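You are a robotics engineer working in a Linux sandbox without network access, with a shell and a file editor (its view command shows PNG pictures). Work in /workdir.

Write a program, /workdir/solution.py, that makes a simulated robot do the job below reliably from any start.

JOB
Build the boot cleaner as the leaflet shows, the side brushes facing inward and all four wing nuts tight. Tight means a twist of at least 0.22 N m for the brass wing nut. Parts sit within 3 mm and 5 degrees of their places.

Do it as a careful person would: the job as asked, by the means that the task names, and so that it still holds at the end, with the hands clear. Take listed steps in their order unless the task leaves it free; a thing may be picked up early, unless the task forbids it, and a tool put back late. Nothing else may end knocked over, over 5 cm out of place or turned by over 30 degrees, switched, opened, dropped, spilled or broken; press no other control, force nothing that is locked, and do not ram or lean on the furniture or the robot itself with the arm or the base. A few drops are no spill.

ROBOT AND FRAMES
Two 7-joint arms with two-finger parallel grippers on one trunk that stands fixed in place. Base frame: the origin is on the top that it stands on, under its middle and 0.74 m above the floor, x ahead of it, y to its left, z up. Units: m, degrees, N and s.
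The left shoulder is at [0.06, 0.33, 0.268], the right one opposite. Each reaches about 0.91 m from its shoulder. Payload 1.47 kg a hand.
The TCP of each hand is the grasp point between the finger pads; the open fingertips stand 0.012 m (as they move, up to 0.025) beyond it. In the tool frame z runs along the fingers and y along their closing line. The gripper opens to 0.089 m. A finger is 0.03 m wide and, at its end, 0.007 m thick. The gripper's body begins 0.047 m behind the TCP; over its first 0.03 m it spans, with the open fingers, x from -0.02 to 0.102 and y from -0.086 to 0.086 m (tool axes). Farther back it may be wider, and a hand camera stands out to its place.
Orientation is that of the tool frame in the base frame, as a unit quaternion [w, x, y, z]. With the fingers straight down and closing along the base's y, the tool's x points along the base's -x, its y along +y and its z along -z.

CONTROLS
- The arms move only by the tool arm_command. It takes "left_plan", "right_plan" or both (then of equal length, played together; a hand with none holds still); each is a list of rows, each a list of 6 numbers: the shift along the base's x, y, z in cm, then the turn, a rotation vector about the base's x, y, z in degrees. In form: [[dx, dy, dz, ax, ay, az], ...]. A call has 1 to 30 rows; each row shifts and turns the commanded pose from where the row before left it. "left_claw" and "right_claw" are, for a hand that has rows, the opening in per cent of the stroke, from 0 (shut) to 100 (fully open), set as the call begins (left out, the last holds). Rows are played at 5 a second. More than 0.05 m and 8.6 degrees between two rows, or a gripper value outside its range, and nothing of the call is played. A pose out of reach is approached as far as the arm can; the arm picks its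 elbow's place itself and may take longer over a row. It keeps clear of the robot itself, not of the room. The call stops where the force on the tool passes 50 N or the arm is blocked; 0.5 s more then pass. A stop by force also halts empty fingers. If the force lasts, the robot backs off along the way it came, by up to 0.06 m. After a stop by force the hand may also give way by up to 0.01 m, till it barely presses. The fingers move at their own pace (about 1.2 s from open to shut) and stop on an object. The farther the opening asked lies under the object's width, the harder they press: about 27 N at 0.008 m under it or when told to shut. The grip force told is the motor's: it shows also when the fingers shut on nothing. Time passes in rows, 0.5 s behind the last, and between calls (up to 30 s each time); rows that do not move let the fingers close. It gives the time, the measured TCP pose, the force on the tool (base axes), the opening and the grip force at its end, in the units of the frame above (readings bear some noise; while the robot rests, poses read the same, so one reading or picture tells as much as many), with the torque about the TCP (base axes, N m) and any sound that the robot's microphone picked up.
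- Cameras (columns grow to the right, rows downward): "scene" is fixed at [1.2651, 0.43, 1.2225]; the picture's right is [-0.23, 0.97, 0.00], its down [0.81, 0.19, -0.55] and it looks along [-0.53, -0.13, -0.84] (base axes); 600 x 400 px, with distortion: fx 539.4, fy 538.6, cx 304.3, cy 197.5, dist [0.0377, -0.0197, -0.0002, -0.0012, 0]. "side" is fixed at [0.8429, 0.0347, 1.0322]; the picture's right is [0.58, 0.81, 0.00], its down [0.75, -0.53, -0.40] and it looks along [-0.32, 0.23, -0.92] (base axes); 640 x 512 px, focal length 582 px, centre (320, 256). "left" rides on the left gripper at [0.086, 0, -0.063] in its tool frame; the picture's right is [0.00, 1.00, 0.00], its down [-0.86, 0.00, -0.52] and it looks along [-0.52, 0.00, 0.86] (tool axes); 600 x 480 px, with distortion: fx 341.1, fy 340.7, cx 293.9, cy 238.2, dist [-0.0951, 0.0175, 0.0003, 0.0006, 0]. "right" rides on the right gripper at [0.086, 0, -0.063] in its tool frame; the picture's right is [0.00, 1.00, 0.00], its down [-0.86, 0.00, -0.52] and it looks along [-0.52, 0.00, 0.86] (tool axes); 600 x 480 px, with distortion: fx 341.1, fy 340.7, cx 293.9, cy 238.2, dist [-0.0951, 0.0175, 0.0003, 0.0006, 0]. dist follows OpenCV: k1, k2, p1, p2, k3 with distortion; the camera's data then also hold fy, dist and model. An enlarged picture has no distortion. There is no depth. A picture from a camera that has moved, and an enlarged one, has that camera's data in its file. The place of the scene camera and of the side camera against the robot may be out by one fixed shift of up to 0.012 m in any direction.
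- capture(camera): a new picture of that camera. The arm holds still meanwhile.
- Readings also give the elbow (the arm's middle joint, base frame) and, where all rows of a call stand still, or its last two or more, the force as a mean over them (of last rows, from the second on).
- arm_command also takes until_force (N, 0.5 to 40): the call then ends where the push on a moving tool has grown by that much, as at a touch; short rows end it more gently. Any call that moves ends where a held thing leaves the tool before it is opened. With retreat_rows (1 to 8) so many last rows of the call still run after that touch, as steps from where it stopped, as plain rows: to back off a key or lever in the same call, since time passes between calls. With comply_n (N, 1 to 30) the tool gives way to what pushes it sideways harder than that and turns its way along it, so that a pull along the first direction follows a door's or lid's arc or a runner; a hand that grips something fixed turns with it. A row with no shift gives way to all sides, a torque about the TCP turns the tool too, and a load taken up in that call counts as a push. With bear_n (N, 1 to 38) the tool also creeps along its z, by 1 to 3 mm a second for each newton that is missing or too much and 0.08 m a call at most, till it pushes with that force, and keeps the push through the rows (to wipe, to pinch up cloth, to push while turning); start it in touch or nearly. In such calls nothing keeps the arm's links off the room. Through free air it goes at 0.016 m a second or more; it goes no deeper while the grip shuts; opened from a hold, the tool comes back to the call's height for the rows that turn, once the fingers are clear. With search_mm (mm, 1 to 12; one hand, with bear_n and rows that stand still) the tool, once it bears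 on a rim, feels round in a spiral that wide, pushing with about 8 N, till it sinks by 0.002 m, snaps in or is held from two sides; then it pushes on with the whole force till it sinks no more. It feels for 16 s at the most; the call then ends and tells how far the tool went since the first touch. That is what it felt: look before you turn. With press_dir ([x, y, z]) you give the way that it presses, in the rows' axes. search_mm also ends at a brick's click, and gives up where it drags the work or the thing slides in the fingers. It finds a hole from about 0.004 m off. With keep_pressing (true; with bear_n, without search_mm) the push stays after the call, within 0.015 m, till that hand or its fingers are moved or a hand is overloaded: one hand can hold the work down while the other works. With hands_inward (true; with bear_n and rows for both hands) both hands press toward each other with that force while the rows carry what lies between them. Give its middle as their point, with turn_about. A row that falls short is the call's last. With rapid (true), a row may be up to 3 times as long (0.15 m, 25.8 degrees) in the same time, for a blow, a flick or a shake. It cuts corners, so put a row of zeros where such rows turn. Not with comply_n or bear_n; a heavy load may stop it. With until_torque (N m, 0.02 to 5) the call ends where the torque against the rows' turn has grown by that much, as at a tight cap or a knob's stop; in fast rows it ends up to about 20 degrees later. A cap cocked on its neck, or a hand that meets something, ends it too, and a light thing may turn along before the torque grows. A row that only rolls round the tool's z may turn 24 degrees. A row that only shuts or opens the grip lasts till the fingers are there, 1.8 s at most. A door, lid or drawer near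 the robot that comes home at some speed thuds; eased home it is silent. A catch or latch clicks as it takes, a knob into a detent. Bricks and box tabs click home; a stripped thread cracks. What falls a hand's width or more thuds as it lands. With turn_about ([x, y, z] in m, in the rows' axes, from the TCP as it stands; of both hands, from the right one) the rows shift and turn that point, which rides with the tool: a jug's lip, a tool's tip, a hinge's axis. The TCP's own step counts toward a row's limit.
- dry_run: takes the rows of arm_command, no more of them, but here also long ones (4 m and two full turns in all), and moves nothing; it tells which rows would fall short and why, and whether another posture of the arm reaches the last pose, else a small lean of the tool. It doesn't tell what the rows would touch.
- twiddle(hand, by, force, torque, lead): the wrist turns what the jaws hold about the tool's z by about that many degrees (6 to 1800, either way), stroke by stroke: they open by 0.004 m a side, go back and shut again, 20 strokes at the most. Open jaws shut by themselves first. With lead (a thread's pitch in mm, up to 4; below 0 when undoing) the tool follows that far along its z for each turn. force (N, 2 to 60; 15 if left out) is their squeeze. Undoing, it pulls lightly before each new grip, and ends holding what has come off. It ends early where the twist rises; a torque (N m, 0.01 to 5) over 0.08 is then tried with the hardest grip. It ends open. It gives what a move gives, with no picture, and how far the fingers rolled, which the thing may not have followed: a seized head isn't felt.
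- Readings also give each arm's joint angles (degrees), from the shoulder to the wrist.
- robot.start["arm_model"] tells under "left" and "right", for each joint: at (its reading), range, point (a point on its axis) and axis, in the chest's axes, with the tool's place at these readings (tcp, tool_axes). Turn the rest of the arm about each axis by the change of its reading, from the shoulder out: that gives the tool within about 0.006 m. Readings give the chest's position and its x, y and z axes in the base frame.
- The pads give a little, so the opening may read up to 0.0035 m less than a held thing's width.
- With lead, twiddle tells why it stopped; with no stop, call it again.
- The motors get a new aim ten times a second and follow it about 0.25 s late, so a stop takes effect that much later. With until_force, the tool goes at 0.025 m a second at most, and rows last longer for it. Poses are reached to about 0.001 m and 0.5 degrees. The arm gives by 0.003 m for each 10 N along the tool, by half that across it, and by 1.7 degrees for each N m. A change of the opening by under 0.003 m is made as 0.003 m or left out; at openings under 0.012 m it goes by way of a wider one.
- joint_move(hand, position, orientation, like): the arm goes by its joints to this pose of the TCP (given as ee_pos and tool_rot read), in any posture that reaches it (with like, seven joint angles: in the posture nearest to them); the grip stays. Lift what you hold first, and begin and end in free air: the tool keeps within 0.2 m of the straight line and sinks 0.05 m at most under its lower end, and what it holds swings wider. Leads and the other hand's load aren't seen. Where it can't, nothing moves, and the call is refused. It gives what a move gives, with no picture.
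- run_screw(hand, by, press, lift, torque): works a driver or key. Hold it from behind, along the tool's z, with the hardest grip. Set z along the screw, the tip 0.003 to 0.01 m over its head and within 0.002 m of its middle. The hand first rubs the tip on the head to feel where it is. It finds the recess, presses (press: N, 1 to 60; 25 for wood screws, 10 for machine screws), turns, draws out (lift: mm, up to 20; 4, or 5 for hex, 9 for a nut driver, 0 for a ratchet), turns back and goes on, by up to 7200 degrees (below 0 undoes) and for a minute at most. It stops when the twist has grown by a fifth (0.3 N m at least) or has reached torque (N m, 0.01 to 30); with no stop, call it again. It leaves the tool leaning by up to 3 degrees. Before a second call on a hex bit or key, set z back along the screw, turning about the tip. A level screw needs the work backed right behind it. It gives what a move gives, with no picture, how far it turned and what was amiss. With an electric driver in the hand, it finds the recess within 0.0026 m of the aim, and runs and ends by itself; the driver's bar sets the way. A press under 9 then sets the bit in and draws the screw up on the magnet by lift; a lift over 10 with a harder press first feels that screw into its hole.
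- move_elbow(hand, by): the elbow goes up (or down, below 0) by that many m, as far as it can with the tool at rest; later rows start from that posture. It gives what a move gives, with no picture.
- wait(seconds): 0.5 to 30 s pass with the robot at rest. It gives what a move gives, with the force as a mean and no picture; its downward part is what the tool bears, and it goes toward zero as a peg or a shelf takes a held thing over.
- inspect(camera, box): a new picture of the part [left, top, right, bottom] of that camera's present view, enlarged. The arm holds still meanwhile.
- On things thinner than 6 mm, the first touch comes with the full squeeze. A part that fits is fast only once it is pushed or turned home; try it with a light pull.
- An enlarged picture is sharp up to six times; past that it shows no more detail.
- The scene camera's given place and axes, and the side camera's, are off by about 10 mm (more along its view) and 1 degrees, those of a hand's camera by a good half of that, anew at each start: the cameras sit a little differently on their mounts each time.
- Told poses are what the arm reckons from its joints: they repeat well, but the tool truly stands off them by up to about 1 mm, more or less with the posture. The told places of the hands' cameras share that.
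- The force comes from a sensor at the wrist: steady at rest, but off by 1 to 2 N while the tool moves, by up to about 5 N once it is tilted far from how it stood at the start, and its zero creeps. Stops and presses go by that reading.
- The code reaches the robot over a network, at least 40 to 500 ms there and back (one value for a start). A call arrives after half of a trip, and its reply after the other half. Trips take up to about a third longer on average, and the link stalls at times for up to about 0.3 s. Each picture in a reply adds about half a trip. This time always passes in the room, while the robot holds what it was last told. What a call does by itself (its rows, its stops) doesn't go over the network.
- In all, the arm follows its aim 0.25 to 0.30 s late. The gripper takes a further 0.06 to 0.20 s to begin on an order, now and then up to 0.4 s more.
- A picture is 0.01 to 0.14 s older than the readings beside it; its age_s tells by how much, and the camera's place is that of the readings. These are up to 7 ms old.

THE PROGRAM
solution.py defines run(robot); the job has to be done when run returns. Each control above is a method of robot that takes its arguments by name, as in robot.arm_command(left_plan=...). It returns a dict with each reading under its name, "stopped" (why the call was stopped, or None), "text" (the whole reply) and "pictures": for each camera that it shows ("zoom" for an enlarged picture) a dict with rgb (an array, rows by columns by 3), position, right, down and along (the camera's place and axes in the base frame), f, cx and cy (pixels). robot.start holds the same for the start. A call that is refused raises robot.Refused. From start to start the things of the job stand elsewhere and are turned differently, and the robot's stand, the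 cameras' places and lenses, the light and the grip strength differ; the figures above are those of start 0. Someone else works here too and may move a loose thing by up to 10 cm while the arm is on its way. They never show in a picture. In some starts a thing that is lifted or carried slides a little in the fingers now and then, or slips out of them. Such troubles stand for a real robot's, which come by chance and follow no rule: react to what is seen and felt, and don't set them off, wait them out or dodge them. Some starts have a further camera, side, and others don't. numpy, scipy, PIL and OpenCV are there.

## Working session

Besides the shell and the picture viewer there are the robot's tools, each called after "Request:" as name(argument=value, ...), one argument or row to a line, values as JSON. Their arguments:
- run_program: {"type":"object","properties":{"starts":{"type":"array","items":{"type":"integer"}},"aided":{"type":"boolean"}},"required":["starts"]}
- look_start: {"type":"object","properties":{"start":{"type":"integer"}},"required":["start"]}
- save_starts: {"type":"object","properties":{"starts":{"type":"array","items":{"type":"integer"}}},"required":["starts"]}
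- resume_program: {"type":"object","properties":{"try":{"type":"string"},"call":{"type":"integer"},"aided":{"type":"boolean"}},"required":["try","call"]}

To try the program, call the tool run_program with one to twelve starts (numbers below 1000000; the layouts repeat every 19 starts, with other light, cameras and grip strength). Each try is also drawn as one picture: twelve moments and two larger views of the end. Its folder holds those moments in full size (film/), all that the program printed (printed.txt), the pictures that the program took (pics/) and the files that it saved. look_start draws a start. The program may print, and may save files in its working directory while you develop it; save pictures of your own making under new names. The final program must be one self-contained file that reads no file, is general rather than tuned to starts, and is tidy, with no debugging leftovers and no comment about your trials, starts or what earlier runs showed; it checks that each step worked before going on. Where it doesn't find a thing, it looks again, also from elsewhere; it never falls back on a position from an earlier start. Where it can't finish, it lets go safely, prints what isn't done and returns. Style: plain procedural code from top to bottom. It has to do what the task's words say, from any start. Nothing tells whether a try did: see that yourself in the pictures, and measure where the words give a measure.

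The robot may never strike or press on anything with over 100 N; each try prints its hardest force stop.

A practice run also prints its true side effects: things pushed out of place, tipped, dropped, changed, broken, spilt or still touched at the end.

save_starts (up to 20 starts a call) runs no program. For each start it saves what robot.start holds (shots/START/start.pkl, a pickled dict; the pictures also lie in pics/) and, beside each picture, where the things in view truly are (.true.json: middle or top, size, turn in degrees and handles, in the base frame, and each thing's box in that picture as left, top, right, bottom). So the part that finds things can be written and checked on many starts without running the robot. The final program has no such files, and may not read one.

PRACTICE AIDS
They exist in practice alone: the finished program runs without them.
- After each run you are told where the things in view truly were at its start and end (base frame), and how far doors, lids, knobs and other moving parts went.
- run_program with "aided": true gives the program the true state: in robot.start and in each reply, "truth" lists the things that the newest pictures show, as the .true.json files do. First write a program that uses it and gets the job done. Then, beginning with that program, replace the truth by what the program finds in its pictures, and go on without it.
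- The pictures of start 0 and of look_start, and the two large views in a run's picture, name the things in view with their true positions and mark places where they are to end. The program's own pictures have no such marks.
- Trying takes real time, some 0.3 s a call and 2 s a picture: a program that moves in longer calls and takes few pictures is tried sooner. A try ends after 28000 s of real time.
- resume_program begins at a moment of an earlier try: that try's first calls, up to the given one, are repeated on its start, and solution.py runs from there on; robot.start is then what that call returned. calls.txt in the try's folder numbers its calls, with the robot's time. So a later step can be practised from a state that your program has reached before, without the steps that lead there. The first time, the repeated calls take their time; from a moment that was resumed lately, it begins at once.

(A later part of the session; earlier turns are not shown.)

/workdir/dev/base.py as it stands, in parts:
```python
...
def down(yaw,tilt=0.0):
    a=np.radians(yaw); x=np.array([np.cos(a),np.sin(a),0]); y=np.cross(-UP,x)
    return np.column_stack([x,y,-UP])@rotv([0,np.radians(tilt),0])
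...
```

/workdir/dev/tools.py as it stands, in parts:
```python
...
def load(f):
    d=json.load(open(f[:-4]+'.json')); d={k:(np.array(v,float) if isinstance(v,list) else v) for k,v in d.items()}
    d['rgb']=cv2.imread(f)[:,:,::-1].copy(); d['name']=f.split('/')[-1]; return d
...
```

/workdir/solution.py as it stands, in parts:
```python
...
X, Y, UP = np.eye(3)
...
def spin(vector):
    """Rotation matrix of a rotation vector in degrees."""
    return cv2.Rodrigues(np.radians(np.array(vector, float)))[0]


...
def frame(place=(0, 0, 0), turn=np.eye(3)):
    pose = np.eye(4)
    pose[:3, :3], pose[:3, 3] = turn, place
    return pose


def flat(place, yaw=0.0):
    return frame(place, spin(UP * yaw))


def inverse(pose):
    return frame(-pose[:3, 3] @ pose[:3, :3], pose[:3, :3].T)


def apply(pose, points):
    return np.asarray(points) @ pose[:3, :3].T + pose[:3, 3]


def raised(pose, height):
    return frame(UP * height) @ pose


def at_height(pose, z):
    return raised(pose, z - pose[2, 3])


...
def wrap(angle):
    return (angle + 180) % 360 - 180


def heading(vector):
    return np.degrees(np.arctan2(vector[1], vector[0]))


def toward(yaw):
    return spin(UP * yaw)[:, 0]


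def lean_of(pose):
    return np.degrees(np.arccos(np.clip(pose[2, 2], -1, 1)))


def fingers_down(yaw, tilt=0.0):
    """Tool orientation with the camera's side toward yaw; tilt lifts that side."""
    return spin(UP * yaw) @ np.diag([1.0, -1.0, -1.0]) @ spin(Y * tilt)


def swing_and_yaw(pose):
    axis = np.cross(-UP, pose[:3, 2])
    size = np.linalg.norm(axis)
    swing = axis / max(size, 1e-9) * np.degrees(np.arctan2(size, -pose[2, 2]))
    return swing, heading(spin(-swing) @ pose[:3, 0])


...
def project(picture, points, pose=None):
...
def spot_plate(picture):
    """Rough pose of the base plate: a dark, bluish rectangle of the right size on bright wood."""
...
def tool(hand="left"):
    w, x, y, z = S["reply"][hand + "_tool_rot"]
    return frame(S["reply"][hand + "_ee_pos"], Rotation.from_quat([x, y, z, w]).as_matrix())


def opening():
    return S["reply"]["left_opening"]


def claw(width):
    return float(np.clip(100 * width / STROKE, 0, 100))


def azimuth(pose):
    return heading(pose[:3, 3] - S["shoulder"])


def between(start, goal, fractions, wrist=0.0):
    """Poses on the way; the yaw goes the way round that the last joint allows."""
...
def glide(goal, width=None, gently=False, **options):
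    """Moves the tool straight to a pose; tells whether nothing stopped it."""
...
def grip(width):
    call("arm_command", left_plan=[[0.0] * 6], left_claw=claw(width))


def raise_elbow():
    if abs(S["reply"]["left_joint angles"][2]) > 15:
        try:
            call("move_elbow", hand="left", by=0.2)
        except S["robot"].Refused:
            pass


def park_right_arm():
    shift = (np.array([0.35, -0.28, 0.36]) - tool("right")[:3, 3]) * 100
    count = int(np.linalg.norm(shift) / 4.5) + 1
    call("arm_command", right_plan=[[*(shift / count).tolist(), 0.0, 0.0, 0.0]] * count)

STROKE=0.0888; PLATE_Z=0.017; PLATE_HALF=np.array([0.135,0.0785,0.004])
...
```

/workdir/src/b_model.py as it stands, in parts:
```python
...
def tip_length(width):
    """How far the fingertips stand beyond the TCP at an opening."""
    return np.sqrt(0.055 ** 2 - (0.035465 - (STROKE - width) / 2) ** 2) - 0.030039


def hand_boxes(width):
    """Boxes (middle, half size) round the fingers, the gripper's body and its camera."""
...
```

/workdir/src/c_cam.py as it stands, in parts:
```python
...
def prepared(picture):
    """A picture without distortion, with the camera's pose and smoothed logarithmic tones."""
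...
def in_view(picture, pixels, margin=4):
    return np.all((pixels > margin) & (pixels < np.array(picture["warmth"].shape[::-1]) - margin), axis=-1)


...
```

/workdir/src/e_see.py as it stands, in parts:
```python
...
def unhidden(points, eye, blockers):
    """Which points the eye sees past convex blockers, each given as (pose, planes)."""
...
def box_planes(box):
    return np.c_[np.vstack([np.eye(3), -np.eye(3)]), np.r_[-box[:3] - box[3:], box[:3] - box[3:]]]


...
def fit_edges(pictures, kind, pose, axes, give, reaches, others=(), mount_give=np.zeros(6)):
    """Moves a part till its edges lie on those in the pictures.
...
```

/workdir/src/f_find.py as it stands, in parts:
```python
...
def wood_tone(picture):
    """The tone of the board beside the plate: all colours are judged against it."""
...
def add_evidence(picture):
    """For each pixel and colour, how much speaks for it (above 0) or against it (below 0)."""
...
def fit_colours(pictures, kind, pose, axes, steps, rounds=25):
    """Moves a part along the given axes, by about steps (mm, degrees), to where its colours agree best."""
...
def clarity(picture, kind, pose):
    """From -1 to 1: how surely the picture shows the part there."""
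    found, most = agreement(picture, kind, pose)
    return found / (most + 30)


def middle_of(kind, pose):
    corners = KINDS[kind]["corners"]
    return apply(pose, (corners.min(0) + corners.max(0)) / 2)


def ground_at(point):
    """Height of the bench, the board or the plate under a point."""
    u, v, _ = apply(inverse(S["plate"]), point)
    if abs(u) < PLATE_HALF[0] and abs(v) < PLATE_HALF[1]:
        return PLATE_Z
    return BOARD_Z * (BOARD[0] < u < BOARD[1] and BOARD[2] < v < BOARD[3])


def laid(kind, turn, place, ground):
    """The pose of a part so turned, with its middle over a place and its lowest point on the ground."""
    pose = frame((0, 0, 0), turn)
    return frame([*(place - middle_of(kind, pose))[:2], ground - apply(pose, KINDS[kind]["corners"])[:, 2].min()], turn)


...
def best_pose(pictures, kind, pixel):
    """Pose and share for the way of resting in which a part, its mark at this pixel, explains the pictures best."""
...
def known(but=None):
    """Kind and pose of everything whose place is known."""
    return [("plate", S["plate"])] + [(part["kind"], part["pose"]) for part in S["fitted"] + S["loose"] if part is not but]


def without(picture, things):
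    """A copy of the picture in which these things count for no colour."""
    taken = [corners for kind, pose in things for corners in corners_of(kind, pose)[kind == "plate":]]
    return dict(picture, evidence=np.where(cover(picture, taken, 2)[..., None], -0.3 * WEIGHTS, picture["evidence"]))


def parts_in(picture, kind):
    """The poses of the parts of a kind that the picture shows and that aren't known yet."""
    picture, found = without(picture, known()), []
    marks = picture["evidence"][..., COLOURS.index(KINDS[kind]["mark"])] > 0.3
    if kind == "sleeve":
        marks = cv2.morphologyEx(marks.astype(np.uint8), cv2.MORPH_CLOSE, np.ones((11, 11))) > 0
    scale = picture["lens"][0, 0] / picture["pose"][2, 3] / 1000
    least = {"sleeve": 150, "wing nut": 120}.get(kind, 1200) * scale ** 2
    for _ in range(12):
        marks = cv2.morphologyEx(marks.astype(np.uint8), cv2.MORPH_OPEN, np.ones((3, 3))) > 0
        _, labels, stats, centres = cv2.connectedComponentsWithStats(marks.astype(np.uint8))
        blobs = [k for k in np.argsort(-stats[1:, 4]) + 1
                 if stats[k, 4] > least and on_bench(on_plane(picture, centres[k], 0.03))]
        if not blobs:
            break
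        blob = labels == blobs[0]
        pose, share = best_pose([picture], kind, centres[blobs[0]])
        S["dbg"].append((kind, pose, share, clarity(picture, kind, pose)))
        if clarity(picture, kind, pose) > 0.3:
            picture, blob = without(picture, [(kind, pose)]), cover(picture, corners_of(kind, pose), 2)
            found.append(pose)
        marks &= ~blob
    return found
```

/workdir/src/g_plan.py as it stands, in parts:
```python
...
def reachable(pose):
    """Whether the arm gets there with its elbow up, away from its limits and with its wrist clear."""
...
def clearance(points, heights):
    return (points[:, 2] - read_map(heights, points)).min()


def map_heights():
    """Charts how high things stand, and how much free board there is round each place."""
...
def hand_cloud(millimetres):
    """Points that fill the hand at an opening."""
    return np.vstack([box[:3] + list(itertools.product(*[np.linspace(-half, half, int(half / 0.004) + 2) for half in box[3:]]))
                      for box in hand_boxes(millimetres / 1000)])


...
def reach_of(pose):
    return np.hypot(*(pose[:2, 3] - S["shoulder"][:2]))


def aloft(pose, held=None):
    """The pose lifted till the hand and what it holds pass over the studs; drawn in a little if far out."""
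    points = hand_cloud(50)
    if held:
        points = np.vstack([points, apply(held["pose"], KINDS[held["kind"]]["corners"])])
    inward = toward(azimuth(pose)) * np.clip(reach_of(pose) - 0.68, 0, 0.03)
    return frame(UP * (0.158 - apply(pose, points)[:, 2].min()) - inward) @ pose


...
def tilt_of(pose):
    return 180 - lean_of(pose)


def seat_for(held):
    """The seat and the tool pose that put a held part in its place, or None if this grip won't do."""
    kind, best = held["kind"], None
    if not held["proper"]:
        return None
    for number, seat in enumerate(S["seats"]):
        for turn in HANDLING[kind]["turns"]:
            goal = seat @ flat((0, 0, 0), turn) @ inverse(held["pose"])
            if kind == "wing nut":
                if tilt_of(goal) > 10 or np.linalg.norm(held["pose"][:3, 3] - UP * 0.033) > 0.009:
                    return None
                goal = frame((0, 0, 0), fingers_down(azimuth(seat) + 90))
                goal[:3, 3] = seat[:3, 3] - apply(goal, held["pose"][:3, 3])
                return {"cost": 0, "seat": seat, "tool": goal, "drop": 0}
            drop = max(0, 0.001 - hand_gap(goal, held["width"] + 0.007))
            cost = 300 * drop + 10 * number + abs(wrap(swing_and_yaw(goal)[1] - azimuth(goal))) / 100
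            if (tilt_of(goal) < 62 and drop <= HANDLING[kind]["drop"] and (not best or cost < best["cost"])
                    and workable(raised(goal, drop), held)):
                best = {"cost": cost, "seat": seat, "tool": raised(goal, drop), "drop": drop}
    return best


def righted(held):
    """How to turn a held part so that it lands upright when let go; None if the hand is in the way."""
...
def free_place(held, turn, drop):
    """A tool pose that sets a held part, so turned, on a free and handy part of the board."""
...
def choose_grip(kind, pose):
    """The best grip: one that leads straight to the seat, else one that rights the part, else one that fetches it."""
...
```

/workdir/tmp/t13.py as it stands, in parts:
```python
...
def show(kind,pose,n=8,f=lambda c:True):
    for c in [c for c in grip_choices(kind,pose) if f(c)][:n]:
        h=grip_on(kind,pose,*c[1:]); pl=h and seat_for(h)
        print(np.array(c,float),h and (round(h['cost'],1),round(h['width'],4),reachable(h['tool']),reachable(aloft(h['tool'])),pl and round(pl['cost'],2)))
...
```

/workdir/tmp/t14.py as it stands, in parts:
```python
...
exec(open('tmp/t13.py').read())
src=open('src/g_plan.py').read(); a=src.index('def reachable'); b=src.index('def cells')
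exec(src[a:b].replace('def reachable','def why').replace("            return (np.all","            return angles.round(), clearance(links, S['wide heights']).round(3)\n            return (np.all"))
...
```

```bash
cd /workdir && python - <<'E'
p='src/f_find.py'; s=open(p).read()
s=s.replace('''        S["dbg"].append((kind, pose, share, clarity(picture, kind, pose)))
        if clarity(picture, kind, pose) > 0.3:
''','''        whole = in_view(picture, project(picture, apply(pose, KINDS[kind]["corners"]))).mean() > 0.9
        if whole and share > (0.2 if kind == "sleeve" else 0.1) and clarity(picture, kind, pose) > 0.25:
''')
s+='''

def in_sight(picture, part):
    """Whether nothing keeps the picture from showing a part where it is thought to be."""
    points = apply(part["pose"], KINDS[part["kind"]]["edges"][::4, :3])
    blockers = [(pose, piece["planes"]) for kind, pose in known(part) for piece in KINDS[kind]["solids"]]
    blockers += [(picture["tool"], box_planes(box)) for box in hand_boxes(picture["opening"])[:8]]
    return (in_view(picture, project(picture, points), 8).all()
            and unhidden(points + UP * 0.002, picture["pose"][:3, 3], blockers).mean() > 0.7)


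def take_stock(picture):
    """Brings the list of loose parts up to date: what lies under the camera is found afresh."""
    before, kept = S["loose"], []
    for part in before:
        under = np.linalg.norm((part["pose"] - picture["pose"])[:2, 3]) < 0.1
        if not in_sight(picture, part) or (not under and clarity(picture, part["kind"], part["pose"]) > 0.1):
            kept.append(part)
    S["loose"] = kept
    for kind in STEPS:
        for pose in parts_in(picture, kind) if open_seats(kind) else []:
            S["loose"].append({"kind": kind, "pose": pose})
    map_heights()


def located(pictures, part):
    """A part's exact pose, from two close views."""
    kind, pose = part["kind"], part["pose"]
    pictures = [without(picture, known(part)) for picture in pictures]
    if kind == "wing nut":
        pose = best_pose(pictures, kind, project(pictures[0], middle_of(kind, pose)))[0]
        return fit_colours(pictures, kind, pose, np.eye(4), [1.5, 1.5, 2, 5, 5, 5], 50)
    pose = fit_colours(pictures, kind, pose, np.eye(4), [3, 3, 4, 0, 0, 2])
    return fit_edges(pictures, kind, pose, np.eye(4), [3, 3, 3, 1, 1, 2], [4, 2.5, 1.5, 1, 0.7], known(part))[0]
'''
open(p,'w').write(s)

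p='src/g_plan.py'; s=open(p).read()
s=s.replace('''def aloft(pose, held=None):
    """The pose lifted till the hand and what it holds pass over the studs; drawn in a little if far out."""
    points = hand_cloud(50)
    if held:
        points = np.vstack([points, apply(held["pose"], KINDS[held["kind"]]["corners"])])
    inward = toward(azimuth(pose)) * np.clip(reach_of(pose) - 0.68, 0, 0.03)
    return frame(UP * (0.158 - apply(pose, points)[:, 2].min()) - inward) @ pose
''','''def bulk(held, width):
    """Points of the hand and of what it holds."""
    pieces = [apply(held["pose"], piece["edges"][::2, :3]) for piece in KINDS[held["kind"]]["solids"]] if held else []
    return np.vstack([hand_cloud(round(1000 * width)), *pieces])


def aloft(pose, held=None):
    """The pose lifted till the hand and what it holds pass over the studs; drawn in a little if far out."""
    inward = toward(azimuth(pose)) * np.clip(reach_of(pose) - 0.68, 0, 0.03)
    return frame(UP * (0.158 - apply(pose, bulk(held, 0.05))[:, 2].min()) - inward) @ pose
''')
s=s.replace('''def seat_for(held):''','''def open_seats(kind):
    taken = [part["seat"] for part in S["fitted"] if part["kind"] == kind]
    return [seat for seat in STEPS[kind] if seat not in taken]


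def seat_pose(seat):
    return S["plate"] @ flat(np.array(seat[:3]) / 1000, seat[3])


def seat_for(held):''')
s=s.replace('''enumerate(S["seats"]):''','''enumerate(open_seats(kind)):''')
s=s.replace('''goal = seat @ flat((0, 0, 0), turn)''','''goal = seat_pose(seat) @ flat((0, 0, 0), turn)''')
s=s.replace('''fingers_down(azimuth(seat) + 90))
                goal[:3, 3] = seat[:3, 3]''','''fingers_down(azimuth(goal) + 90))
                goal[:3, 3] = seat_pose(seat)[:3, 3]''')
s+='''

def view_of(point):
    """A pose from which the camera looks down on a point."""
    yaw = azimuth(frame(point))
    for back, tilt in itertools.product((0.06, 0.03, 0.09, 0, 0.12, -0.03, 0.16), (20, 10, 30, 0, 40)):
        pose = frame([*(point - back * toward(yaw))[:2], 0.19], fingers_down(yaw, tilt))
        if reachable(pose):
            return pose
    return None
'''
open(p,'w').write(s)
E
cat > src/h_handle.py <<'E'


# ---------------------------------------------------------------- looking round

def capture(camera="left"):
    return prepared(call("capture", camera=camera)["pictures"][camera])


def look():
    return add_evidence(capture())


def over_plate(u, v, z, yaw, tilt=0):
    return frame([*apply(S["plate"], [u, v, 0])[:2], z], fingers_down(heading(S["plate"][:3, 0]) + yaw, tilt))


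def capture_from(pose):
    glide(pose)
    raise_elbow()
    return capture()


def find_plate():
    """Finds the base plate with the hand's camera, starting where the room's camera shows it."""
    S["plate"] = spot_plate(capture("scene"))
    views = [over_plate(0, -0.03, 0.36, 90)] if S["plate"] is not None else []
    views += [frame([*(S["shoulder"] + 0.45 * toward(yaw))[:2], 0.38], fingers_down(yaw, 25)) for yaw in (0, -30, 30, -60)]
    for view in views:
        picture = capture_from(view)
        S["plate"] = spot_plate(picture)
        if S["plate"] is not None:
            return picture
    return None


def calibrate():
    """Measures the plate and the camera's mount from several sides, and notes the parts that lie round."""
    for height in (0.2, 0.23):
        first = find_plate()
        if first is None:
            return False
        close = [capture_from(over_plate(0, 0, height, yaw)) for yaw in (90, 0, -90)]
        wide = [capture_from(over_plate(u, -0.04, 0.3, -90, 20)) for u in (0.26, 0, -0.27)]
        S["plate"], share = fit_edges([first, *close, *wide], "plate", S["plate"], S["plate"], [30, 30, 1, 0, 0, 3],
                                      [25, 14, 8, 4, 3, 2, 2, 1.5, 1, 1, 0.7], mount_give=[10, 10, 10, 1.5, 1.5, 1.5])
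        if share > 0.25:
            S["wood"] = wood_tone(wide[1])
            for picture in wide:
                take_stock(add_evidence(picture))
            return True
        S["mount"] = np.zeros(6)
        glide(at_height(tool(), 0.36))
    return False


def search(kind):
    """Looks over the bench again, from ever other places, till a part of this kind shows."""
    for _ in range(len(LOOKOUTS)):
        S["lookout"] = (S["lookout"] + 1) % len(LOOKOUTS)
        view = over_plate(*LOOKOUTS[S["lookout"]])
        if reachable(view):
            travel(view, width=STROKE)
            take_stock(look())
            if any(part["kind"] == kind for part in S["loose"]):
                return True
    return False


LOOKOUTS = ([(u, -0.06, 0.28, -90, 20) for u in (-0.27, 0, 0.26)] + [(u, 0.02, 0.24, -45, 20) for u in (0.28, 0.05, -0.2)]
            + [(u, -0.1, 0.22, -90, 25) for u in (-0.36, -0.18, 0, 0.18)] + [(u, 0, 0.22, 45) for u in (0.25, 0, -0.25)])


# ---------------------------------------------------------------- carrying

def travel(goal, held=None, width=None):
    """Takes the hand to a pose: up, across over whatever stands between, and down."""
    points = bulk(held, max(opening(), width or 0))
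    start, over = aloft(tool(), held), aloft(goal, held)
    heights = np.maximum(S["wide heights"], 0.05)
    way = between(start, over, np.linspace(0, 1, 40), S["reply"]["left_joint angles"][6])
    level = max(pose[2, 3] - clearance(apply(pose, points), heights) for pose in way) + 0.02
    if tool()[2, 3] < level - 0.005 and not glide(at_height(start, level), gently=bool(held)):
        return False
    if not glide(at_height(over, max(level, goal[2, 3])), width, gently=bool(held)):
        return False
    raise_elbow()
    return lower(goal, held)


def lower(goal, held=None, force=6):
    """Goes down to a pose, briskly through free air and by feel near things; tells whether nothing was met."""
    margin = 0.012 - clearance(apply(goal, bulk(held, opening())), S["wide heights"])
    free = raised(goal, max(margin, 0))
    if tool()[2, 3] > free[2, 3] + 0.003 or margin <= 0:
        if not glide(free):
            return False
    return margin <= 0 or glide(goal, until_force=force)


def settle(goal):
    """Trims the tool's place sideways till the readings agree with a pose."""
    for _ in range(3):
        error = (goal - tool())[:2, 3]
        if np.linalg.norm(error) < 0.0004:
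            return
        glide(frame([*(-0.25 * error), 0]) @ goal)


def sink(z, force):
    """Goes straight down toward a height till something holds the tool up; returns how far above it stays."""
    for _ in range(5):
        before = tool()[2, 3]
        depth = 100 * (z - before)
        count = int(abs(depth) / 4.5) + 1
        reply = call("arm_command", left_plan=[[0.0, 0.0, depth / count, 0.0, 0.0, 0.0]] * count, until_force=force)
        if not reply["stopped"] or before - tool()[2, 3] < 0.001:
            break
    return tool()[2, 3] - z


def rise(height):
    return glide(raised(tool(), height), gently=True)


def squeezing():
    return S["reply"]["left_gripper_force"] > 8 and opening() > 0.003


def squared(held):
    """The pose of a part in the hand once the pads have turned it flat against them and centred it."""
    pose, kind = held["pose"], held["kind"]
    if held["proper"] and kind != "sleeve":
        axis = max([*pose[:3, :3].T, *-pose[:3, :3].T], key=lambda axis: axis[1])
        middle = middle_of(kind, pose)
        pose = frame(middle, spin(np.degrees(np.cross(axis, Y)))) @ frame(-middle) @ pose
    return frame(-Y * middle_of(kind, pose)[1]) @ pose


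def still_held(held):
    """Looks at the part in the hand and corrects where it sits; tells whether it is still there."""
    if not squeezing():
        return False
    picture, kind = look(), held["kind"]
    pose = tool() @ held["pose"]
    slid = [fit_colours([picture], kind, raised(pose, -drop), tool(), [2, 0, 2, 0, 3, 0]) for drop in (0, 0.008, 0.02)]
    slid = max(slid, key=lambda other: clarity(picture, kind, other))
    if clarity(picture, kind, slid) > clarity(picture, kind, pose) + 0.2:
        if kind != "wing nut":
            slid = fit_edges([picture], kind, slid, tool(), [3, 0, 3, 0, 3, 0], [3, 2, 1.2, 0.8])[0]
        held["pose"] = inverse(tool()) @ slid
    return squeezing()


def above_grip(held):
    """The pose over a grip from which the part is looked at once more."""
    lowest = apply(held["tool"], hand_cloud(round(1000 * held["opening"])))[:, 2].min()
    top = apply(held["tool"] @ held["pose"], KINDS[held["kind"]]["corners"])[:, 2].max()
    return raised(held["tool"], max(0.066, top + 0.02) - lowest)


def pick(part):
    """Looks at a part from above and from close by, and takes it; returns how it is held, or None."""
    kind, middle = part["kind"], middle_of(part["kind"], part["pose"])
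    view = view_of(middle)
    if view is None or not travel(view, width=STROKE):
        return None
    top = look()
    take_stock(top)
    near = [other for other in S["loose"] if other["kind"] == kind
            and np.linalg.norm(middle_of(kind, other["pose"]) - middle) < 0.03]
    part = min(near, key=lambda other: np.linalg.norm(middle_of(kind, other["pose"]) - middle), default=None)
    held = part and choose_grip(kind, part["pose"])
    if not held or not travel(above_grip(held), width=held["opening"]):
        return None
    close = look()
    pose = located([top, close], part)
    if min(clarity(picture, kind, pose) for picture in (top, close)) < 0.15:
        S["loose"] = [other for other in S["loose"] if other is not part]
        take_stock(close)
        return None
    part["pose"] = pose
    held = choose_grip(kind, pose)
    if not held or not travel(above_grip(held), width=held["opening"]):
        return None
    lower(held["tool"])
    if tool()[2, 3] < held["tool"][2, 3] + 0.003:
        grip(held["width"] - 0.009)
        if not held["proper"] and not squeezing():
            grip(0.005)
        if squeezing() and (abs(opening() - held["width"]) < 0.004 or not held["proper"]):
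            S["loose"] = [other for other in S["loose"] if other is not part]
            map_heights()
            held.update(pose=inverse(tool()) @ pose, width=opening())
            held["pose"] = squared(held)
            glide(above_grip(dict(held, tool=tool())), gently=True)
            return held
        grip(held["opening"])
    glide(above_grip(held))
    return None


def let_go(held, spare):
    grip(held["width"] + spare)
    rise(0.05)


def put_down(held):
    """Sets a held part on a free part of the board, upright if the grip allows it."""
    kind, turn = held["kind"], righted(held) if held["proper"] else None
    place = free_place(held, turn, 0.002) if turn is not None else None
    upright = bool(place)
    place = place or free_place(held, held["lay"], 0.01)
    if place:
        travel(raised(place[0], 0.02), held)
    sink(place[0][2, 3] - 0.004 if place else 0.02, 3)
    pose = tool() @ held["pose"]
    if squeezing():
        turn = spin(UP * (heading(pose[:3, 1]) - 90)) if upright else pose[:3, :3]
        S["loose"].append({"kind": kind, "pose": laid(kind, turn, middle_of(kind, pose), ground_at(pose[:3, 3]))})
        map_heights()
    let_go(held, 0.014)


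# ---------------------------------------------------------------- putting parts in their seats

def offer(held):
    """Lowers a held part onto its pins or studs; returns the plan that got it there, or None."""
    kind = held["kind"]
    lead = HANDLING[kind]["lead"]
    for shift in [0 * X, 0 * X] + [0.0016 * toward(yaw) for yaw in (0, 180, 90, 270)]:
        plan = seat_for(held)
        if not plan or not travel(raised(plan["tool"], lead - plan["drop"] + 0.005), held):
            return None
        before = held["pose"]
        if not still_held(held):
            return None
        if held["pose"] is not before:
            continue
        goal = frame(shift) @ plan["tool"]
        settle(goal if False else at_height(goal, tool()[2, 3]))
        left = sink(goal[2, 3] - 0.003, 4) - 0.003 + plan["drop"]
        if not squeezing():
            return None
        if kind == "wing nut" and left < lead - 0.0015:
            return plan
        if left < lead - 0.005:
            sink(goal[2, 3] - 0.003, 10)
            return plan
        rise(0.008)
    return None


def seated(kind, seat):
    """Looks whether a part sits in its place."""
    travel(aloft(tool()), width=0.06)
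    picture, pose = look(), seat_pose(seat)
    if kind == "wing nut":
        pose = flat(pose[:3, 3], swing_and_yaw(tool())[1])
    found = fit_colours([picture], kind, pose, np.eye(4), [0, 0, 2, 0, 0, 0])
    return clarity(picture, kind, found) > 0.15 and abs(found[2, 3] - pose[2, 3]) < 0.006


def fit(held):
    """Puts a held part in its seat or, failing that, down on the board."""
    kind = held["kind"]
    plan = still_held(held) and seat_for(held) and offer(held)
    if plan and kind == "wing nut" and not run_down(held, plan):
        plan = None
    if not plan:
        if squeezing():
            put_down(held)
        return
    yaw = swing_and_yaw(tool())[1]
    grip(held["width"] + (0.014 if kind == "wing nut" else 0.007))
    pose = flat(seat_pose(plan["seat"])[:3, 3], yaw) if kind == "wing nut" else seat_pose(plan["seat"])
    glide(aloft(tool()))
    if seated(kind, plan["seat"]) or True:
        S["fitted"].append({"kind": kind, "pose": pose, "seat": plan["seat"]})
        map_heights()


def carry_out(kind):
    """One step of the leaflet: fills every seat of a kind."""
    tried = []
    for _ in range(8 * len(STEPS[kind])):
        if not open_seats(kind):
            break
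        if not any(part["kind"] == kind for part in S["loose"]) and not search(kind):
            break
        part = min((part for part in S["loose"] if part["kind"] == kind), key=lambda part: (
            sum(np.linalg.norm(part["pose"][:3, 3] - place) < 0.03 for place in tried), lean_of(part["pose"]) > 45,
            np.linalg.norm((part["pose"] - S["plate"])[:3, 3])))
        tried.append(part["pose"][:3, 3])
        held = pick(part)
        if held:
            tried.pop()
            fit(held)
    return not open_seats(kind)
E
cat > src/i_nuts.py <<'E'


# ---------------------------------------------------------------- screwing the nuts on

def stroke(axis, z, angle, width, count=8, **options):
    """Sets the fingers, then rolls the hand about a stud while it moves over the stud and to a height."""
    shift = 100 * (np.array([*axis[:2], z]) - tool()[:3, 3]) / count
    rows = [[0.0] * 6] * 3 + [[*shift.tolist(), 0.0, 0.0, angle / count]] * count
    return call("arm_command", left_plan=rows, left_claw=claw(width), **options)["stopped"]


def run_down(held, plan):
    """Spins a nut that rests on its stud down onto the rail, half a turn at a time; tells whether it got there."""
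    stud, width = seat_pose(plan["seat"])[:3, 3], held["width"]
    about = (stud - tool()[:3, 3]) * [1, 1, 0]
    call("arm_command", left_plan=[[0.0, 0.0, 0.0, 0.0, 0.0, -7.5]] * 24, bear_n=4, until_torque=0.2, turn_about=about.tolist())
    z, lowest = tool()[2, 3], plan["tool"][2, 3] - 0.002
    for _ in range(24):
        back = wrap(azimuth(tool()) - swing_and_yaw(tool())[1])
        stroke(stud, z, 180, width + 0.014)
        z = max(z - 0.000625, lowest)
        if stroke(stud, z, -180, width - 0.009, until_torque=0.15):
            return squeezing()
    return False


def twist():
    return S["reply"]["left_moment"][2]


def tighten(nut):
    """Takes a nut across its boss, where the wings can't slip, and turns it tight; tells whether it is."""
    stud = nut["pose"][:3, 3]
    yaw = azimuth(nut["pose"]) + (heading(nut["pose"][:3, 1]) - azimuth(nut["pose"]) + 50) % 180 - 50
    goal = frame(stud + UP * (0.004 + tip_length(0.017)), fingers_down(yaw))
    travel(raised(goal, 0.025), width=0.03)
    settle(raised(goal, 0.025))
    if sink(goal[2, 3], 5) > 0.003:
        rise(0.04)
        return False
    idle = twist()
    grip(0.007)
    for _ in range(3):
        call("arm_command", left_plan=[[0.0, 0.0, 0.0, 0.0, 0.0, -3.0]] * 30, until_torque=0.55)
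        if twist() - idle > 0.3 or S["reply"]["left_joint angles"][6] < -70:
            break
    tight = squeezing() and twist() - idle > 0.3
    nut["pose"] = flat(stud, swing_and_yaw(tool())[1] + 90)
    grip(0.03)
    rise(0.04)
    return tight


# ---------------------------------------------------------------- the job

def build():
    """Works through the leaflet; returns what is left undone."""
    if not calibrate():
        return "everything: the base plate was not found"
    for kind in STEPS:
        if not carry_out(kind):
            return f"{len(open_seats(kind))} x {kind} and the steps after it"
    slack = [nut for nut in S["fitted"] if nut["kind"] == "wing nut"]
    for _ in range(4):
        slack = [nut for nut in slack if not tighten(nut)]
    return f"{len(slack)} x tightening a wing nut" if slack else None


def run(robot):
    start = robot.start
    arm = {name: np.array(value, float) for name, value in start["arm_model"]["left"].items()}
    chest = frame(start["chest position"], np.array(start["chest axes"]).T)
    S.update(robot=robot, reply=start, arm=arm, chest=chest, shoulder=apply(chest, [0.06, 0.33, 0]),
             mount=np.zeros(6), fitted=[], loose=[], lookout=-1)
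    park_right_arm()
    glide(at_height(tool(), 0.38))
    undone = build()
    glide(at_height(tool(), 0.3))
    print(f"Not done: {undone}." if undone else "The boot cleaner is built and its wing nuts are tight.")
E
cat > dev/hooks.py <<'E'


# ======== DEV HOOKS
import pickle as _pk, sys as _sys, copy as _cp, traceback as _tb, time as _tm
_L = {"pics": [], "ev": [], "n": 0, "truth": []}
_f = open("dev.txt", "w")
np.set_printoptions(precision=1, suppress=True, linewidth=200)
def _log(*a):
    print(f"[{_L['n']} {S['reply']['time_s']:.0f}]", *a, file=_f); _f.flush()
def _uv(p): return apply(inverse(S["plate"]), p) * 1e3 if S.get("plate") is not None else p * 1e3
def _stack(): 
    f = _sys._getframe(2); o = []
    while f:
        if f.f_code.co_name not in ("w", "run", "build", "carry_out", "_run", "call", "<listcomp>") and "S" in f.f_globals: o.append(f.f_code.co_name)
        f = f.f_back
    return o
_call = call
def call(control, **a):
    _L["n"] += 1
    try: r = _call(control, **a)
    except Exception as e:
        _log("REFUSED", control, str(e)[:200], _stack()); raise
    if r.get("stopped"):
        t = r["stopped"]; t = "touch" if "as much as was asked" in t else "torque" if "torque grew" in t else "STOP " + t[:110]
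        _log("   ", t, _stack()[:3], _uv(tool()[:3, 3]), "F", S["reply"]["left_ft_force"], "M", S["reply"]["left_moment"][2])
    if control == "capture":
        _L["truth"] = r.get("truth") or []
        _L["pics"].append(dict(n=_L["n"], cam=a["camera"], stack=_stack(), tool=tool(), opening=opening(), truth=_L["truth"], q=S["reply"]["left_joint angles"],
            S=_cp.deepcopy({k: S.get(k) for k in ("mount", "plate", "wood", "loose", "fitted")}), held=_cp.deepcopy(_L.get("held"))))
    return r
def _tp(t):
    n=t['name']; c=np.array(t['centre']); y=t['yaw']
    return {'spacer sleeve':'sleeve','brass wing nut':'wing nut'}.get(n,n),c,y,t['tilt']
def _err(kind, pose):
    T = [x for x in map(_tp, _L["truth"]) if x[0] == kind]
    if not T: return ""
    m = middle_of(kind, pose); _, c, y, t = min(T, key=lambda x: np.linalg.norm(x[1] - m))
    return f"err {(m-c)*1e3} yaw {(heading(pose[:3,1])-y+90)%180-90:.1f} lean {lean_of(pose):.0f}/{t}"
def _hook(name, show):
    fn = globals()[name]
    def w(*a, **k):
        if name in ("fit", "still_held"): _L["held"] = a[0]
        r = fn(*a, **k)
        if name == "fit": _L["held"] = None
        try:
            t = show(r, *a)
            if t is not None: _log(name, t)
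        except Exception as e: _log("hook", name, repr(e))
        return r
    globals()[name] = w
def _h(h): return h and f"tilt {tilt_of(h['tool']):.0f} yaw {wrap(swing_and_yaw(h['tool'])[1]-azimuth(h['tool'])):.0f} w {h['width']*1e3:.1f} proper {h['proper']} at {h['pose'][:3,3]*1e3}"
_hook("calibrate", lambda r: f"{r} {S['mount']} " + " ".join(f"{p['kind'][:2]}{_uv(p['pose'][:3,3])[:2].round()}" for p in S["loose"]))
_hook("search", lambda r, k: f"{k} {r}")
_hook("located", lambda r, pics, part: f"{part['kind']} {_uv(middle_of(part['kind'], r))} {_err(part['kind'], r)} clar {[round(float(clarity(p, part['kind'], r)),2) for p in pics]}")
_hook("pick", lambda r, part: f"{part['kind']} {_uv(part['pose'][:3,3])} -> {_h(r)} F {S['reply']['left_gripper_force']}")
_hook("still_held", lambda r, h: f"{r} {h['pose'][:3,3]*1e3} {_err(h['kind'], tool() @ h['pose'])} o {opening()}")
_hook("sink", lambda r, z, f: f"left {r*1e3:.1f} at {_uv(tool()[:3,3])}")
_hook("offer", lambda r, h: r and f"{r['seat']} drop {r['drop']*1e3:.0f}" or "FAILED")
_hook("put_down", lambda r, h: f"{h['kind']} {_uv(tool()[:3,3])} tilt {tilt_of(tool()):.0f}")
_hook("seated", lambda r, k, s: f"{r} {k} {_err(k, seat_pose(s))}")
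_hook("run_down", lambda r, h, p: f"{r} z {(tool()[2,3]-p['tool'][2,3])*1e3:.1f} M {twist()}")
_hook("tighten", lambda r, n: f"{r}")
_hook("stroke", lambda r, ax, z, an, *a: f"{(tool()[:3,3]-[*ax[:2],z])*1e3} z {z*1e3:.1f} o {opening()} M {twist()} F {S['reply']['left_ft_force']}" if an < 0 else None)
_run = run
def run(robot):
    try: _run(robot)
    except Exception: print(_tb.format_exc()[-700:]); print(_tb.format_exc(), file=_f)
    _pk.dump(_L["pics"], open("log.pkl", "wb")); _f.close()
    print("calls", _L["n"], "time", S["reply"]["time_s"], "cpu", round(_tm.process_time()))
E
cat > dev/build.sh <<'E'
#!/bin/bash
cd /workdir; cat src/*.py > solution.py
[ "$1" = final ] || cat dev/hooks.py >> solution.py
python -c "
import ast,sys; ast.parse(open('solution.py').read())"; python -m pyflakes solution.py 2>/dev/null; wc -l solution.py
E
chmod +x dev/build.sh; dev/build.sh; python - <<'E'
import pickle; st=pickle.load(open('/workdir/shots/0/start.pkl','rb')); print(st['arm_model']['left']['point'], st['chest position'])
E
```

```text
1370 solution.py
[[0.06, 0.33, 0.0], [0.06, 0.33, 0.0], [-0.0739, 0.2027, 0.2275], [-0.0351, 0.2185, 0.2591], [0.2679, 0.3781, 0.3367], [0.2679, 0.3781, 0.3367], [0.3337, 0.4165, 0.2399]] [-0.0, -0.0001, 0.2678]
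```

```bash
cd /workdir && sed -i 's/shoulder=apply(chest, \[0.06, 0.33, 0\])/shoulder=apply(chest, arm["point"][0])/' src/i_nuts.py && dev/build.sh
```

```text
1370 solution.py
```

Request:
run_program(
  starts=[0,1,6,12],
  aided=true,
)

```text
start 0: the program ran to its end; ended at 1210 s after 800 calls; force stops 1, the hardest at 50 N; side effects: none; picture: runs/016_start0/film.png
truly, at the start (base frame, m): sole brush middle [0.315, 0.223, 0.03], turned 45.0 degrees; sole brush middle [0.271, 0.179, 0.03], turned 45.0 degrees; sole brush middle [0.583, 0.491, 0.03], turned 45.0 degrees; sole brush middle [0.627, 0.535, 0.03], turned 45.0 degrees; side brush middle [0.22, 0.128, 0.029], turned 45.0 degrees; top rail middle [0.172, 0.08, 0.021], turned 45.0 degrees; side brush middle [0.678, 0.586, 0.029], turned -135.0 degrees; top rail middle [0.726, 0.634, 0.021], turned 45.0 degrees; spacer sleeve middle [0.532, 0.223, 0.034], turned -149.0 degrees; spacer sleeve middle [0.368, 0.06, 0.034], turned 0.0 degrees; spacer sleeve middle [0.6, 0.308, 0.034], turned 87.0 degrees; spacer sleeve middle [0.707, 0.472, 0.034], turned 39.0 degrees; brass wing nut middle [0.667, 0.29, 0.017], turned 155.0 degrees; brass wing nut middle [0.618, 0.243, 0.017], turned -153.0 degrees; brass wing nut middle [0.706, 0.348, 0.017], turned 13.0 degrees; brass wing nut middle [0.479, 0.101, 0.017], turned -141.0 degrees
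truly, at the end (base frame, m): sole brush middle [0.478, 0.364, 0.038], turned 45.0 degrees; sole brush middle [0.408, 0.294, 0.038], turned 45.0 degrees; sole brush middle [0.443, 0.329, 0.038], turned 45.0 degrees; sole brush middle [0.513, 0.4, 0.038], turned 45.0 degrees; side brush middle [0.535, 0.42, 0.087], turned -135.0 degrees; top rail middle [0.544, 0.43, 0.112], turned 46.0 degrees; side brush middle [0.386, 0.274, 0.087], turned 45.0 degrees; top rail middle [0.376, 0.264, 0.111], turned 45.0 degrees; spacer sleeve middle [0.508, 0.466, 0.042], turned -118.0 degrees; spacer sleeve middle [0.578, 0.395, 0.042], turned 75.0 degrees; spacer sleeve middle [0.412, 0.228, 0.042], turned 77.0 degrees; spacer sleeve middle [0.341, 0.299, 0.042], turned 32.0 degrees; brass wing nut middle [0.341, 0.299, 0.126], turned 168.0 degrees; brass wing nut middle [0.412, 0.228, 0.126], turned 151.0 degrees; brass wing nut middle [0.707, 0.348, 0.017], turned 13.0 degrees; brass wing nut middle [0.464, 0.15, 0.016], turned 172.0 degrees
Not done: 2 x wing nut and the steps after it.
calls 800 time 1210.0 cpu 54

start 1: the program ran to its end; ended at 390 s after 317 calls; force stops 0; side effects: none; picture: runs/016_start1/film.png
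truly, at the start (base frame, m): sole brush middle [0.385, 0.223, 0.03], turned 45.0 degrees; sole brush middle [0.342, 0.179, 0.03], turned 45.0 degrees; sole brush middle [0.654, 0.491, 0.03], turned 45.0 degrees; sole brush middle [0.698, 0.535, 0.03], turned 45.0 degrees; side brush middle [0.291, 0.128, 0.029], turned 45.0 degrees; top rail middle [0.243, 0.08, 0.021], turned 45.0 degrees; side brush middle [0.749, 0.586, 0.029], turned -135.0 degrees; top rail middle [0.797, 0.634, 0.021], turned 45.0 degrees; spacer sleeve middle [0.421, 0.091, 0.034], turned 37.0 degrees; spacer sleeve middle [0.385, 0.031, 0.034], turned 44.0 degrees; spacer sleeve middle [0.742, 0.403, 0.034], turned 91.0 degrees; spacer sleeve middle [0.808, 0.436, 0.034], turned 23.0 degrees; brass wing nut middle [0.683, 0.211, 0.009], turned 142.0 degrees; brass wing nut middle [0.644, 0.173, 0.008], turned -65.0 degrees; brass wing nut middle [0.702, 0.262, 0.017], turned 98.0 degrees; brass wing nut middle [0.541, 0.127, 0.017], turned 104.0 degrees
truly, at the end (base frame, m): sole brush middle [0.583, 0.4, 0.038], turned 45.0 degrees; sole brush middle [0.478, 0.293, 0.038], turned 45.0 degrees; sole brush middle [0.513, 0.328, 0.038], turned 45.0 degrees; sole brush middle [0.547, 0.365, 0.038], turned 45.0 degrees; side brush middle [0.291, 0.128, 0.029], turned 45.0 degrees; top rail middle [0.243, 0.08, 0.021], turned 45.0 degrees; side brush middle [0.749, 0.586, 0.029], turned -135.0 degrees; top rail middle [0.797, 0.634, 0.021], turned 45.0 degrees; spacer sleeve middle [0.411, 0.299, 0.042], turned 67.0 degrees; spacer sleeve middle [0.649, 0.395, 0.042], turned 110.0 degrees; spacer sleeve middle [0.482, 0.228, 0.042], turned 82.0 degrees; spacer sleeve middle [0.844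, 0.45, 0.02], turned 105.0 degrees; brass wing nut middle [0.683, 0.211, 0.009], turned 142.0 degrees; brass wing nut middle [0.644, 0.173, 0.008], turned -65.0 degrees; brass wing nut middle [0.702, 0.262, 0.017], turned 98.0 degrees; brass wing nut middle [0.541, 0.127, 0.017], turned 104.0 degrees
Not done: 1 x sleeve and the steps after it.
calls 317 time 389.9 cpu 33

start 6: the program ran to its end; ended at 545 s after 469 calls; force stops 0; side effects: none; picture: runs/016_start6/film.png
truly, at the start (base frame, m): sole brush middle [0.279, 0.187, 0.03], turned 45.0 degrees; sole brush middle [0.235, 0.144, 0.03], turned 45.0 degrees; sole brush middle [0.548, 0.456, 0.03], turned 45.0 degrees; sole brush middle [0.592, 0.5, 0.03], turned 45.0 degrees; side brush middle [0.185, 0.093, 0.029], turned 45.0 degrees; top rail middle [0.136, 0.045, 0.021], turned 45.0 degrees; side brush middle [0.643, 0.551, 0.029], turned -135.0 degrees; top rail middle [0.691, 0.599, 0.021], turned 45.0 degrees; spacer sleeve middle [0.39, 0.107, 0.034], turned -46.0 degrees; spacer sleeve middle [0.51, 0.203, 0.034], turned -59.0 degrees; spacer sleeve middle [0.636, 0.388, 0.034], turned -62.0 degrees; spacer sleeve middle [0.686, 0.403, 0.034], turned 45.0 degrees; brass wing nut middle [0.57, 0.187, 0.017], turned -179.0 degrees; brass wing nut middle [0.467, 0.132, 0.017], turned 133.0 degrees; brass wing nut middle [0.714, 0.441, 0.017], turned 161.0 degrees; brass wing nut middle [0.643, 0.262, 0.017], turned 149.0 degrees
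truly, at the end (base frame, m): sole brush middle [0.279, 0.015, 0.024], turned -52.0 degrees; sole brush middle [0.372, 0.258, 0.038], turned 45.0 degrees; sole brush middle [0.407, 0.293, 0.038], turned 45.0 degrees; sole brush middle [0.443, 0.329, 0.038], turned 45.0 degrees; side brush middle [0.166, 0.115, 0.029], turned 41.0 degrees; top rail middle [0.137, 0.044, 0.021], turned 45.0 degrees; side brush middle [0.643, 0.551, 0.029], turned -135.0 degrees; top rail middle [0.691, 0.599, 0.021], turned 45.0 degrees; spacer sleeve middle [0.39, 0.107, 0.034], turned -46.0 degrees; spacer sleeve middle [0.51, 0.203, 0.034], turned -59.0 degrees; spacer sleeve middle [0.636, 0.388, 0.034], turned -62.0 degrees; spacer sleeve middle [0.686, 0.403, 0.034], turned 45.0 degrees; brass wing nut middle [0.57, 0.187, 0.017], turned -179.0 degrees; brass wing nut middle [0.468, 0.132, 0.017], turned 133.0 degrees; brass wing nut middle [0.714, 0.44, 0.017], turned 161.0 degrees; brass wing nut middle [0.643, 0.262, 0.017], turned 150.0 degrees
Not done: 1 x sole brush and the steps after it.
calls 469 time 544.5 cpu 22

start 12: the program ran to its end; ended at 910 s after 603 calls; force stops 0; side effects: none; picture: runs/016_start12/film.png
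truly, at the start (base frame, m): sole brush middle [0.397, 0.184, 0.03], turned -134.0 degrees; sole brush middle [0.342, 0.179, 0.03], turned 45.0 degrees; sole brush middle [0.654, 0.491, 0.03], turned 45.0 degrees; sole brush middle [0.698, 0.535, 0.03], turned 45.0 degrees; side brush middle [0.291, 0.128, 0.029], turned 45.0 degrees; top rail middle [0.243, 0.08, 0.021], turned 45.0 degrees; side brush middle [0.825, 0.504, 0.029], turned -133.0 degrees; top rail middle [0.797, 0.634, 0.021], turned 45.0 degrees; spacer sleeve middle [0.54, 0.199, 0.034], turned -65.0 degrees; spacer sleeve middle [0.599, 0.241, 0.034], turned 22.0 degrees; spacer sleeve middle [0.716, 0.362, 0.034], turned -167.0 degrees; spacer sleeve middle [0.68, 0.325, 0.034], turned -46.0 degrees; brass wing nut middle [0.609, 0.169, 0.017], turned 94.0 degrees; brass wing nut middle [0.424, 0.005, 0.017], turned -171.0 degrees; brass wing nut middle [0.794, 0.363, 0.017], turned -147.0 degrees; brass wing nut middle [0.697, 0.225, 0.009], turned 169.0 degrees
truly, at the end (base frame, m): sole brush middle [0.549, 0.364, 0.038], turned -135.0 degrees; sole brush middle [0.478, 0.293, 0.038], turned 46.0 degrees; sole brush middle [0.514, 0.329, 0.038], turned 45.0 degrees; sole brush middle [0.584, 0.4, 0.038], turned 45.0 degrees; side brush middle [0.457, 0.274, 0.087], turned 45.0 degrees; top rail middle [0.448, 0.263, 0.112], turned 45.0 degrees; side brush middle [0.605, 0.42, 0.087], turned -135.0 degrees; top rail middle [0.797, 0.634, 0.021], turned 45.0 degrees; spacer sleeve middle [0.579, 0.465, 0.042], turned -34.0 degrees; spacer sleeve middle [0.483, 0.227, 0.042], turned 19.0 degrees; spacer sleeve middle [0.649, 0.394, 0.042], turned -154.0 degrees; spacer sleeve middle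 [0.412, 0.298, 0.042], turned -40.0 degrees; brass wing nut middle [0.609, 0.169, 0.017], turned 94.0 degrees; brass wing nut middle [0.424, 0.005, 0.017], turned -171.0 degrees; brass wing nut middle [0.794, 0.363, 0.017], turned -147.0 degrees; brass wing nut middle [0.697, 0.225, 0.009], turned 169.0 degrees
Not done: 1 x top rail and the steps after it.
calls 603 time 909.6 cpu 52
```

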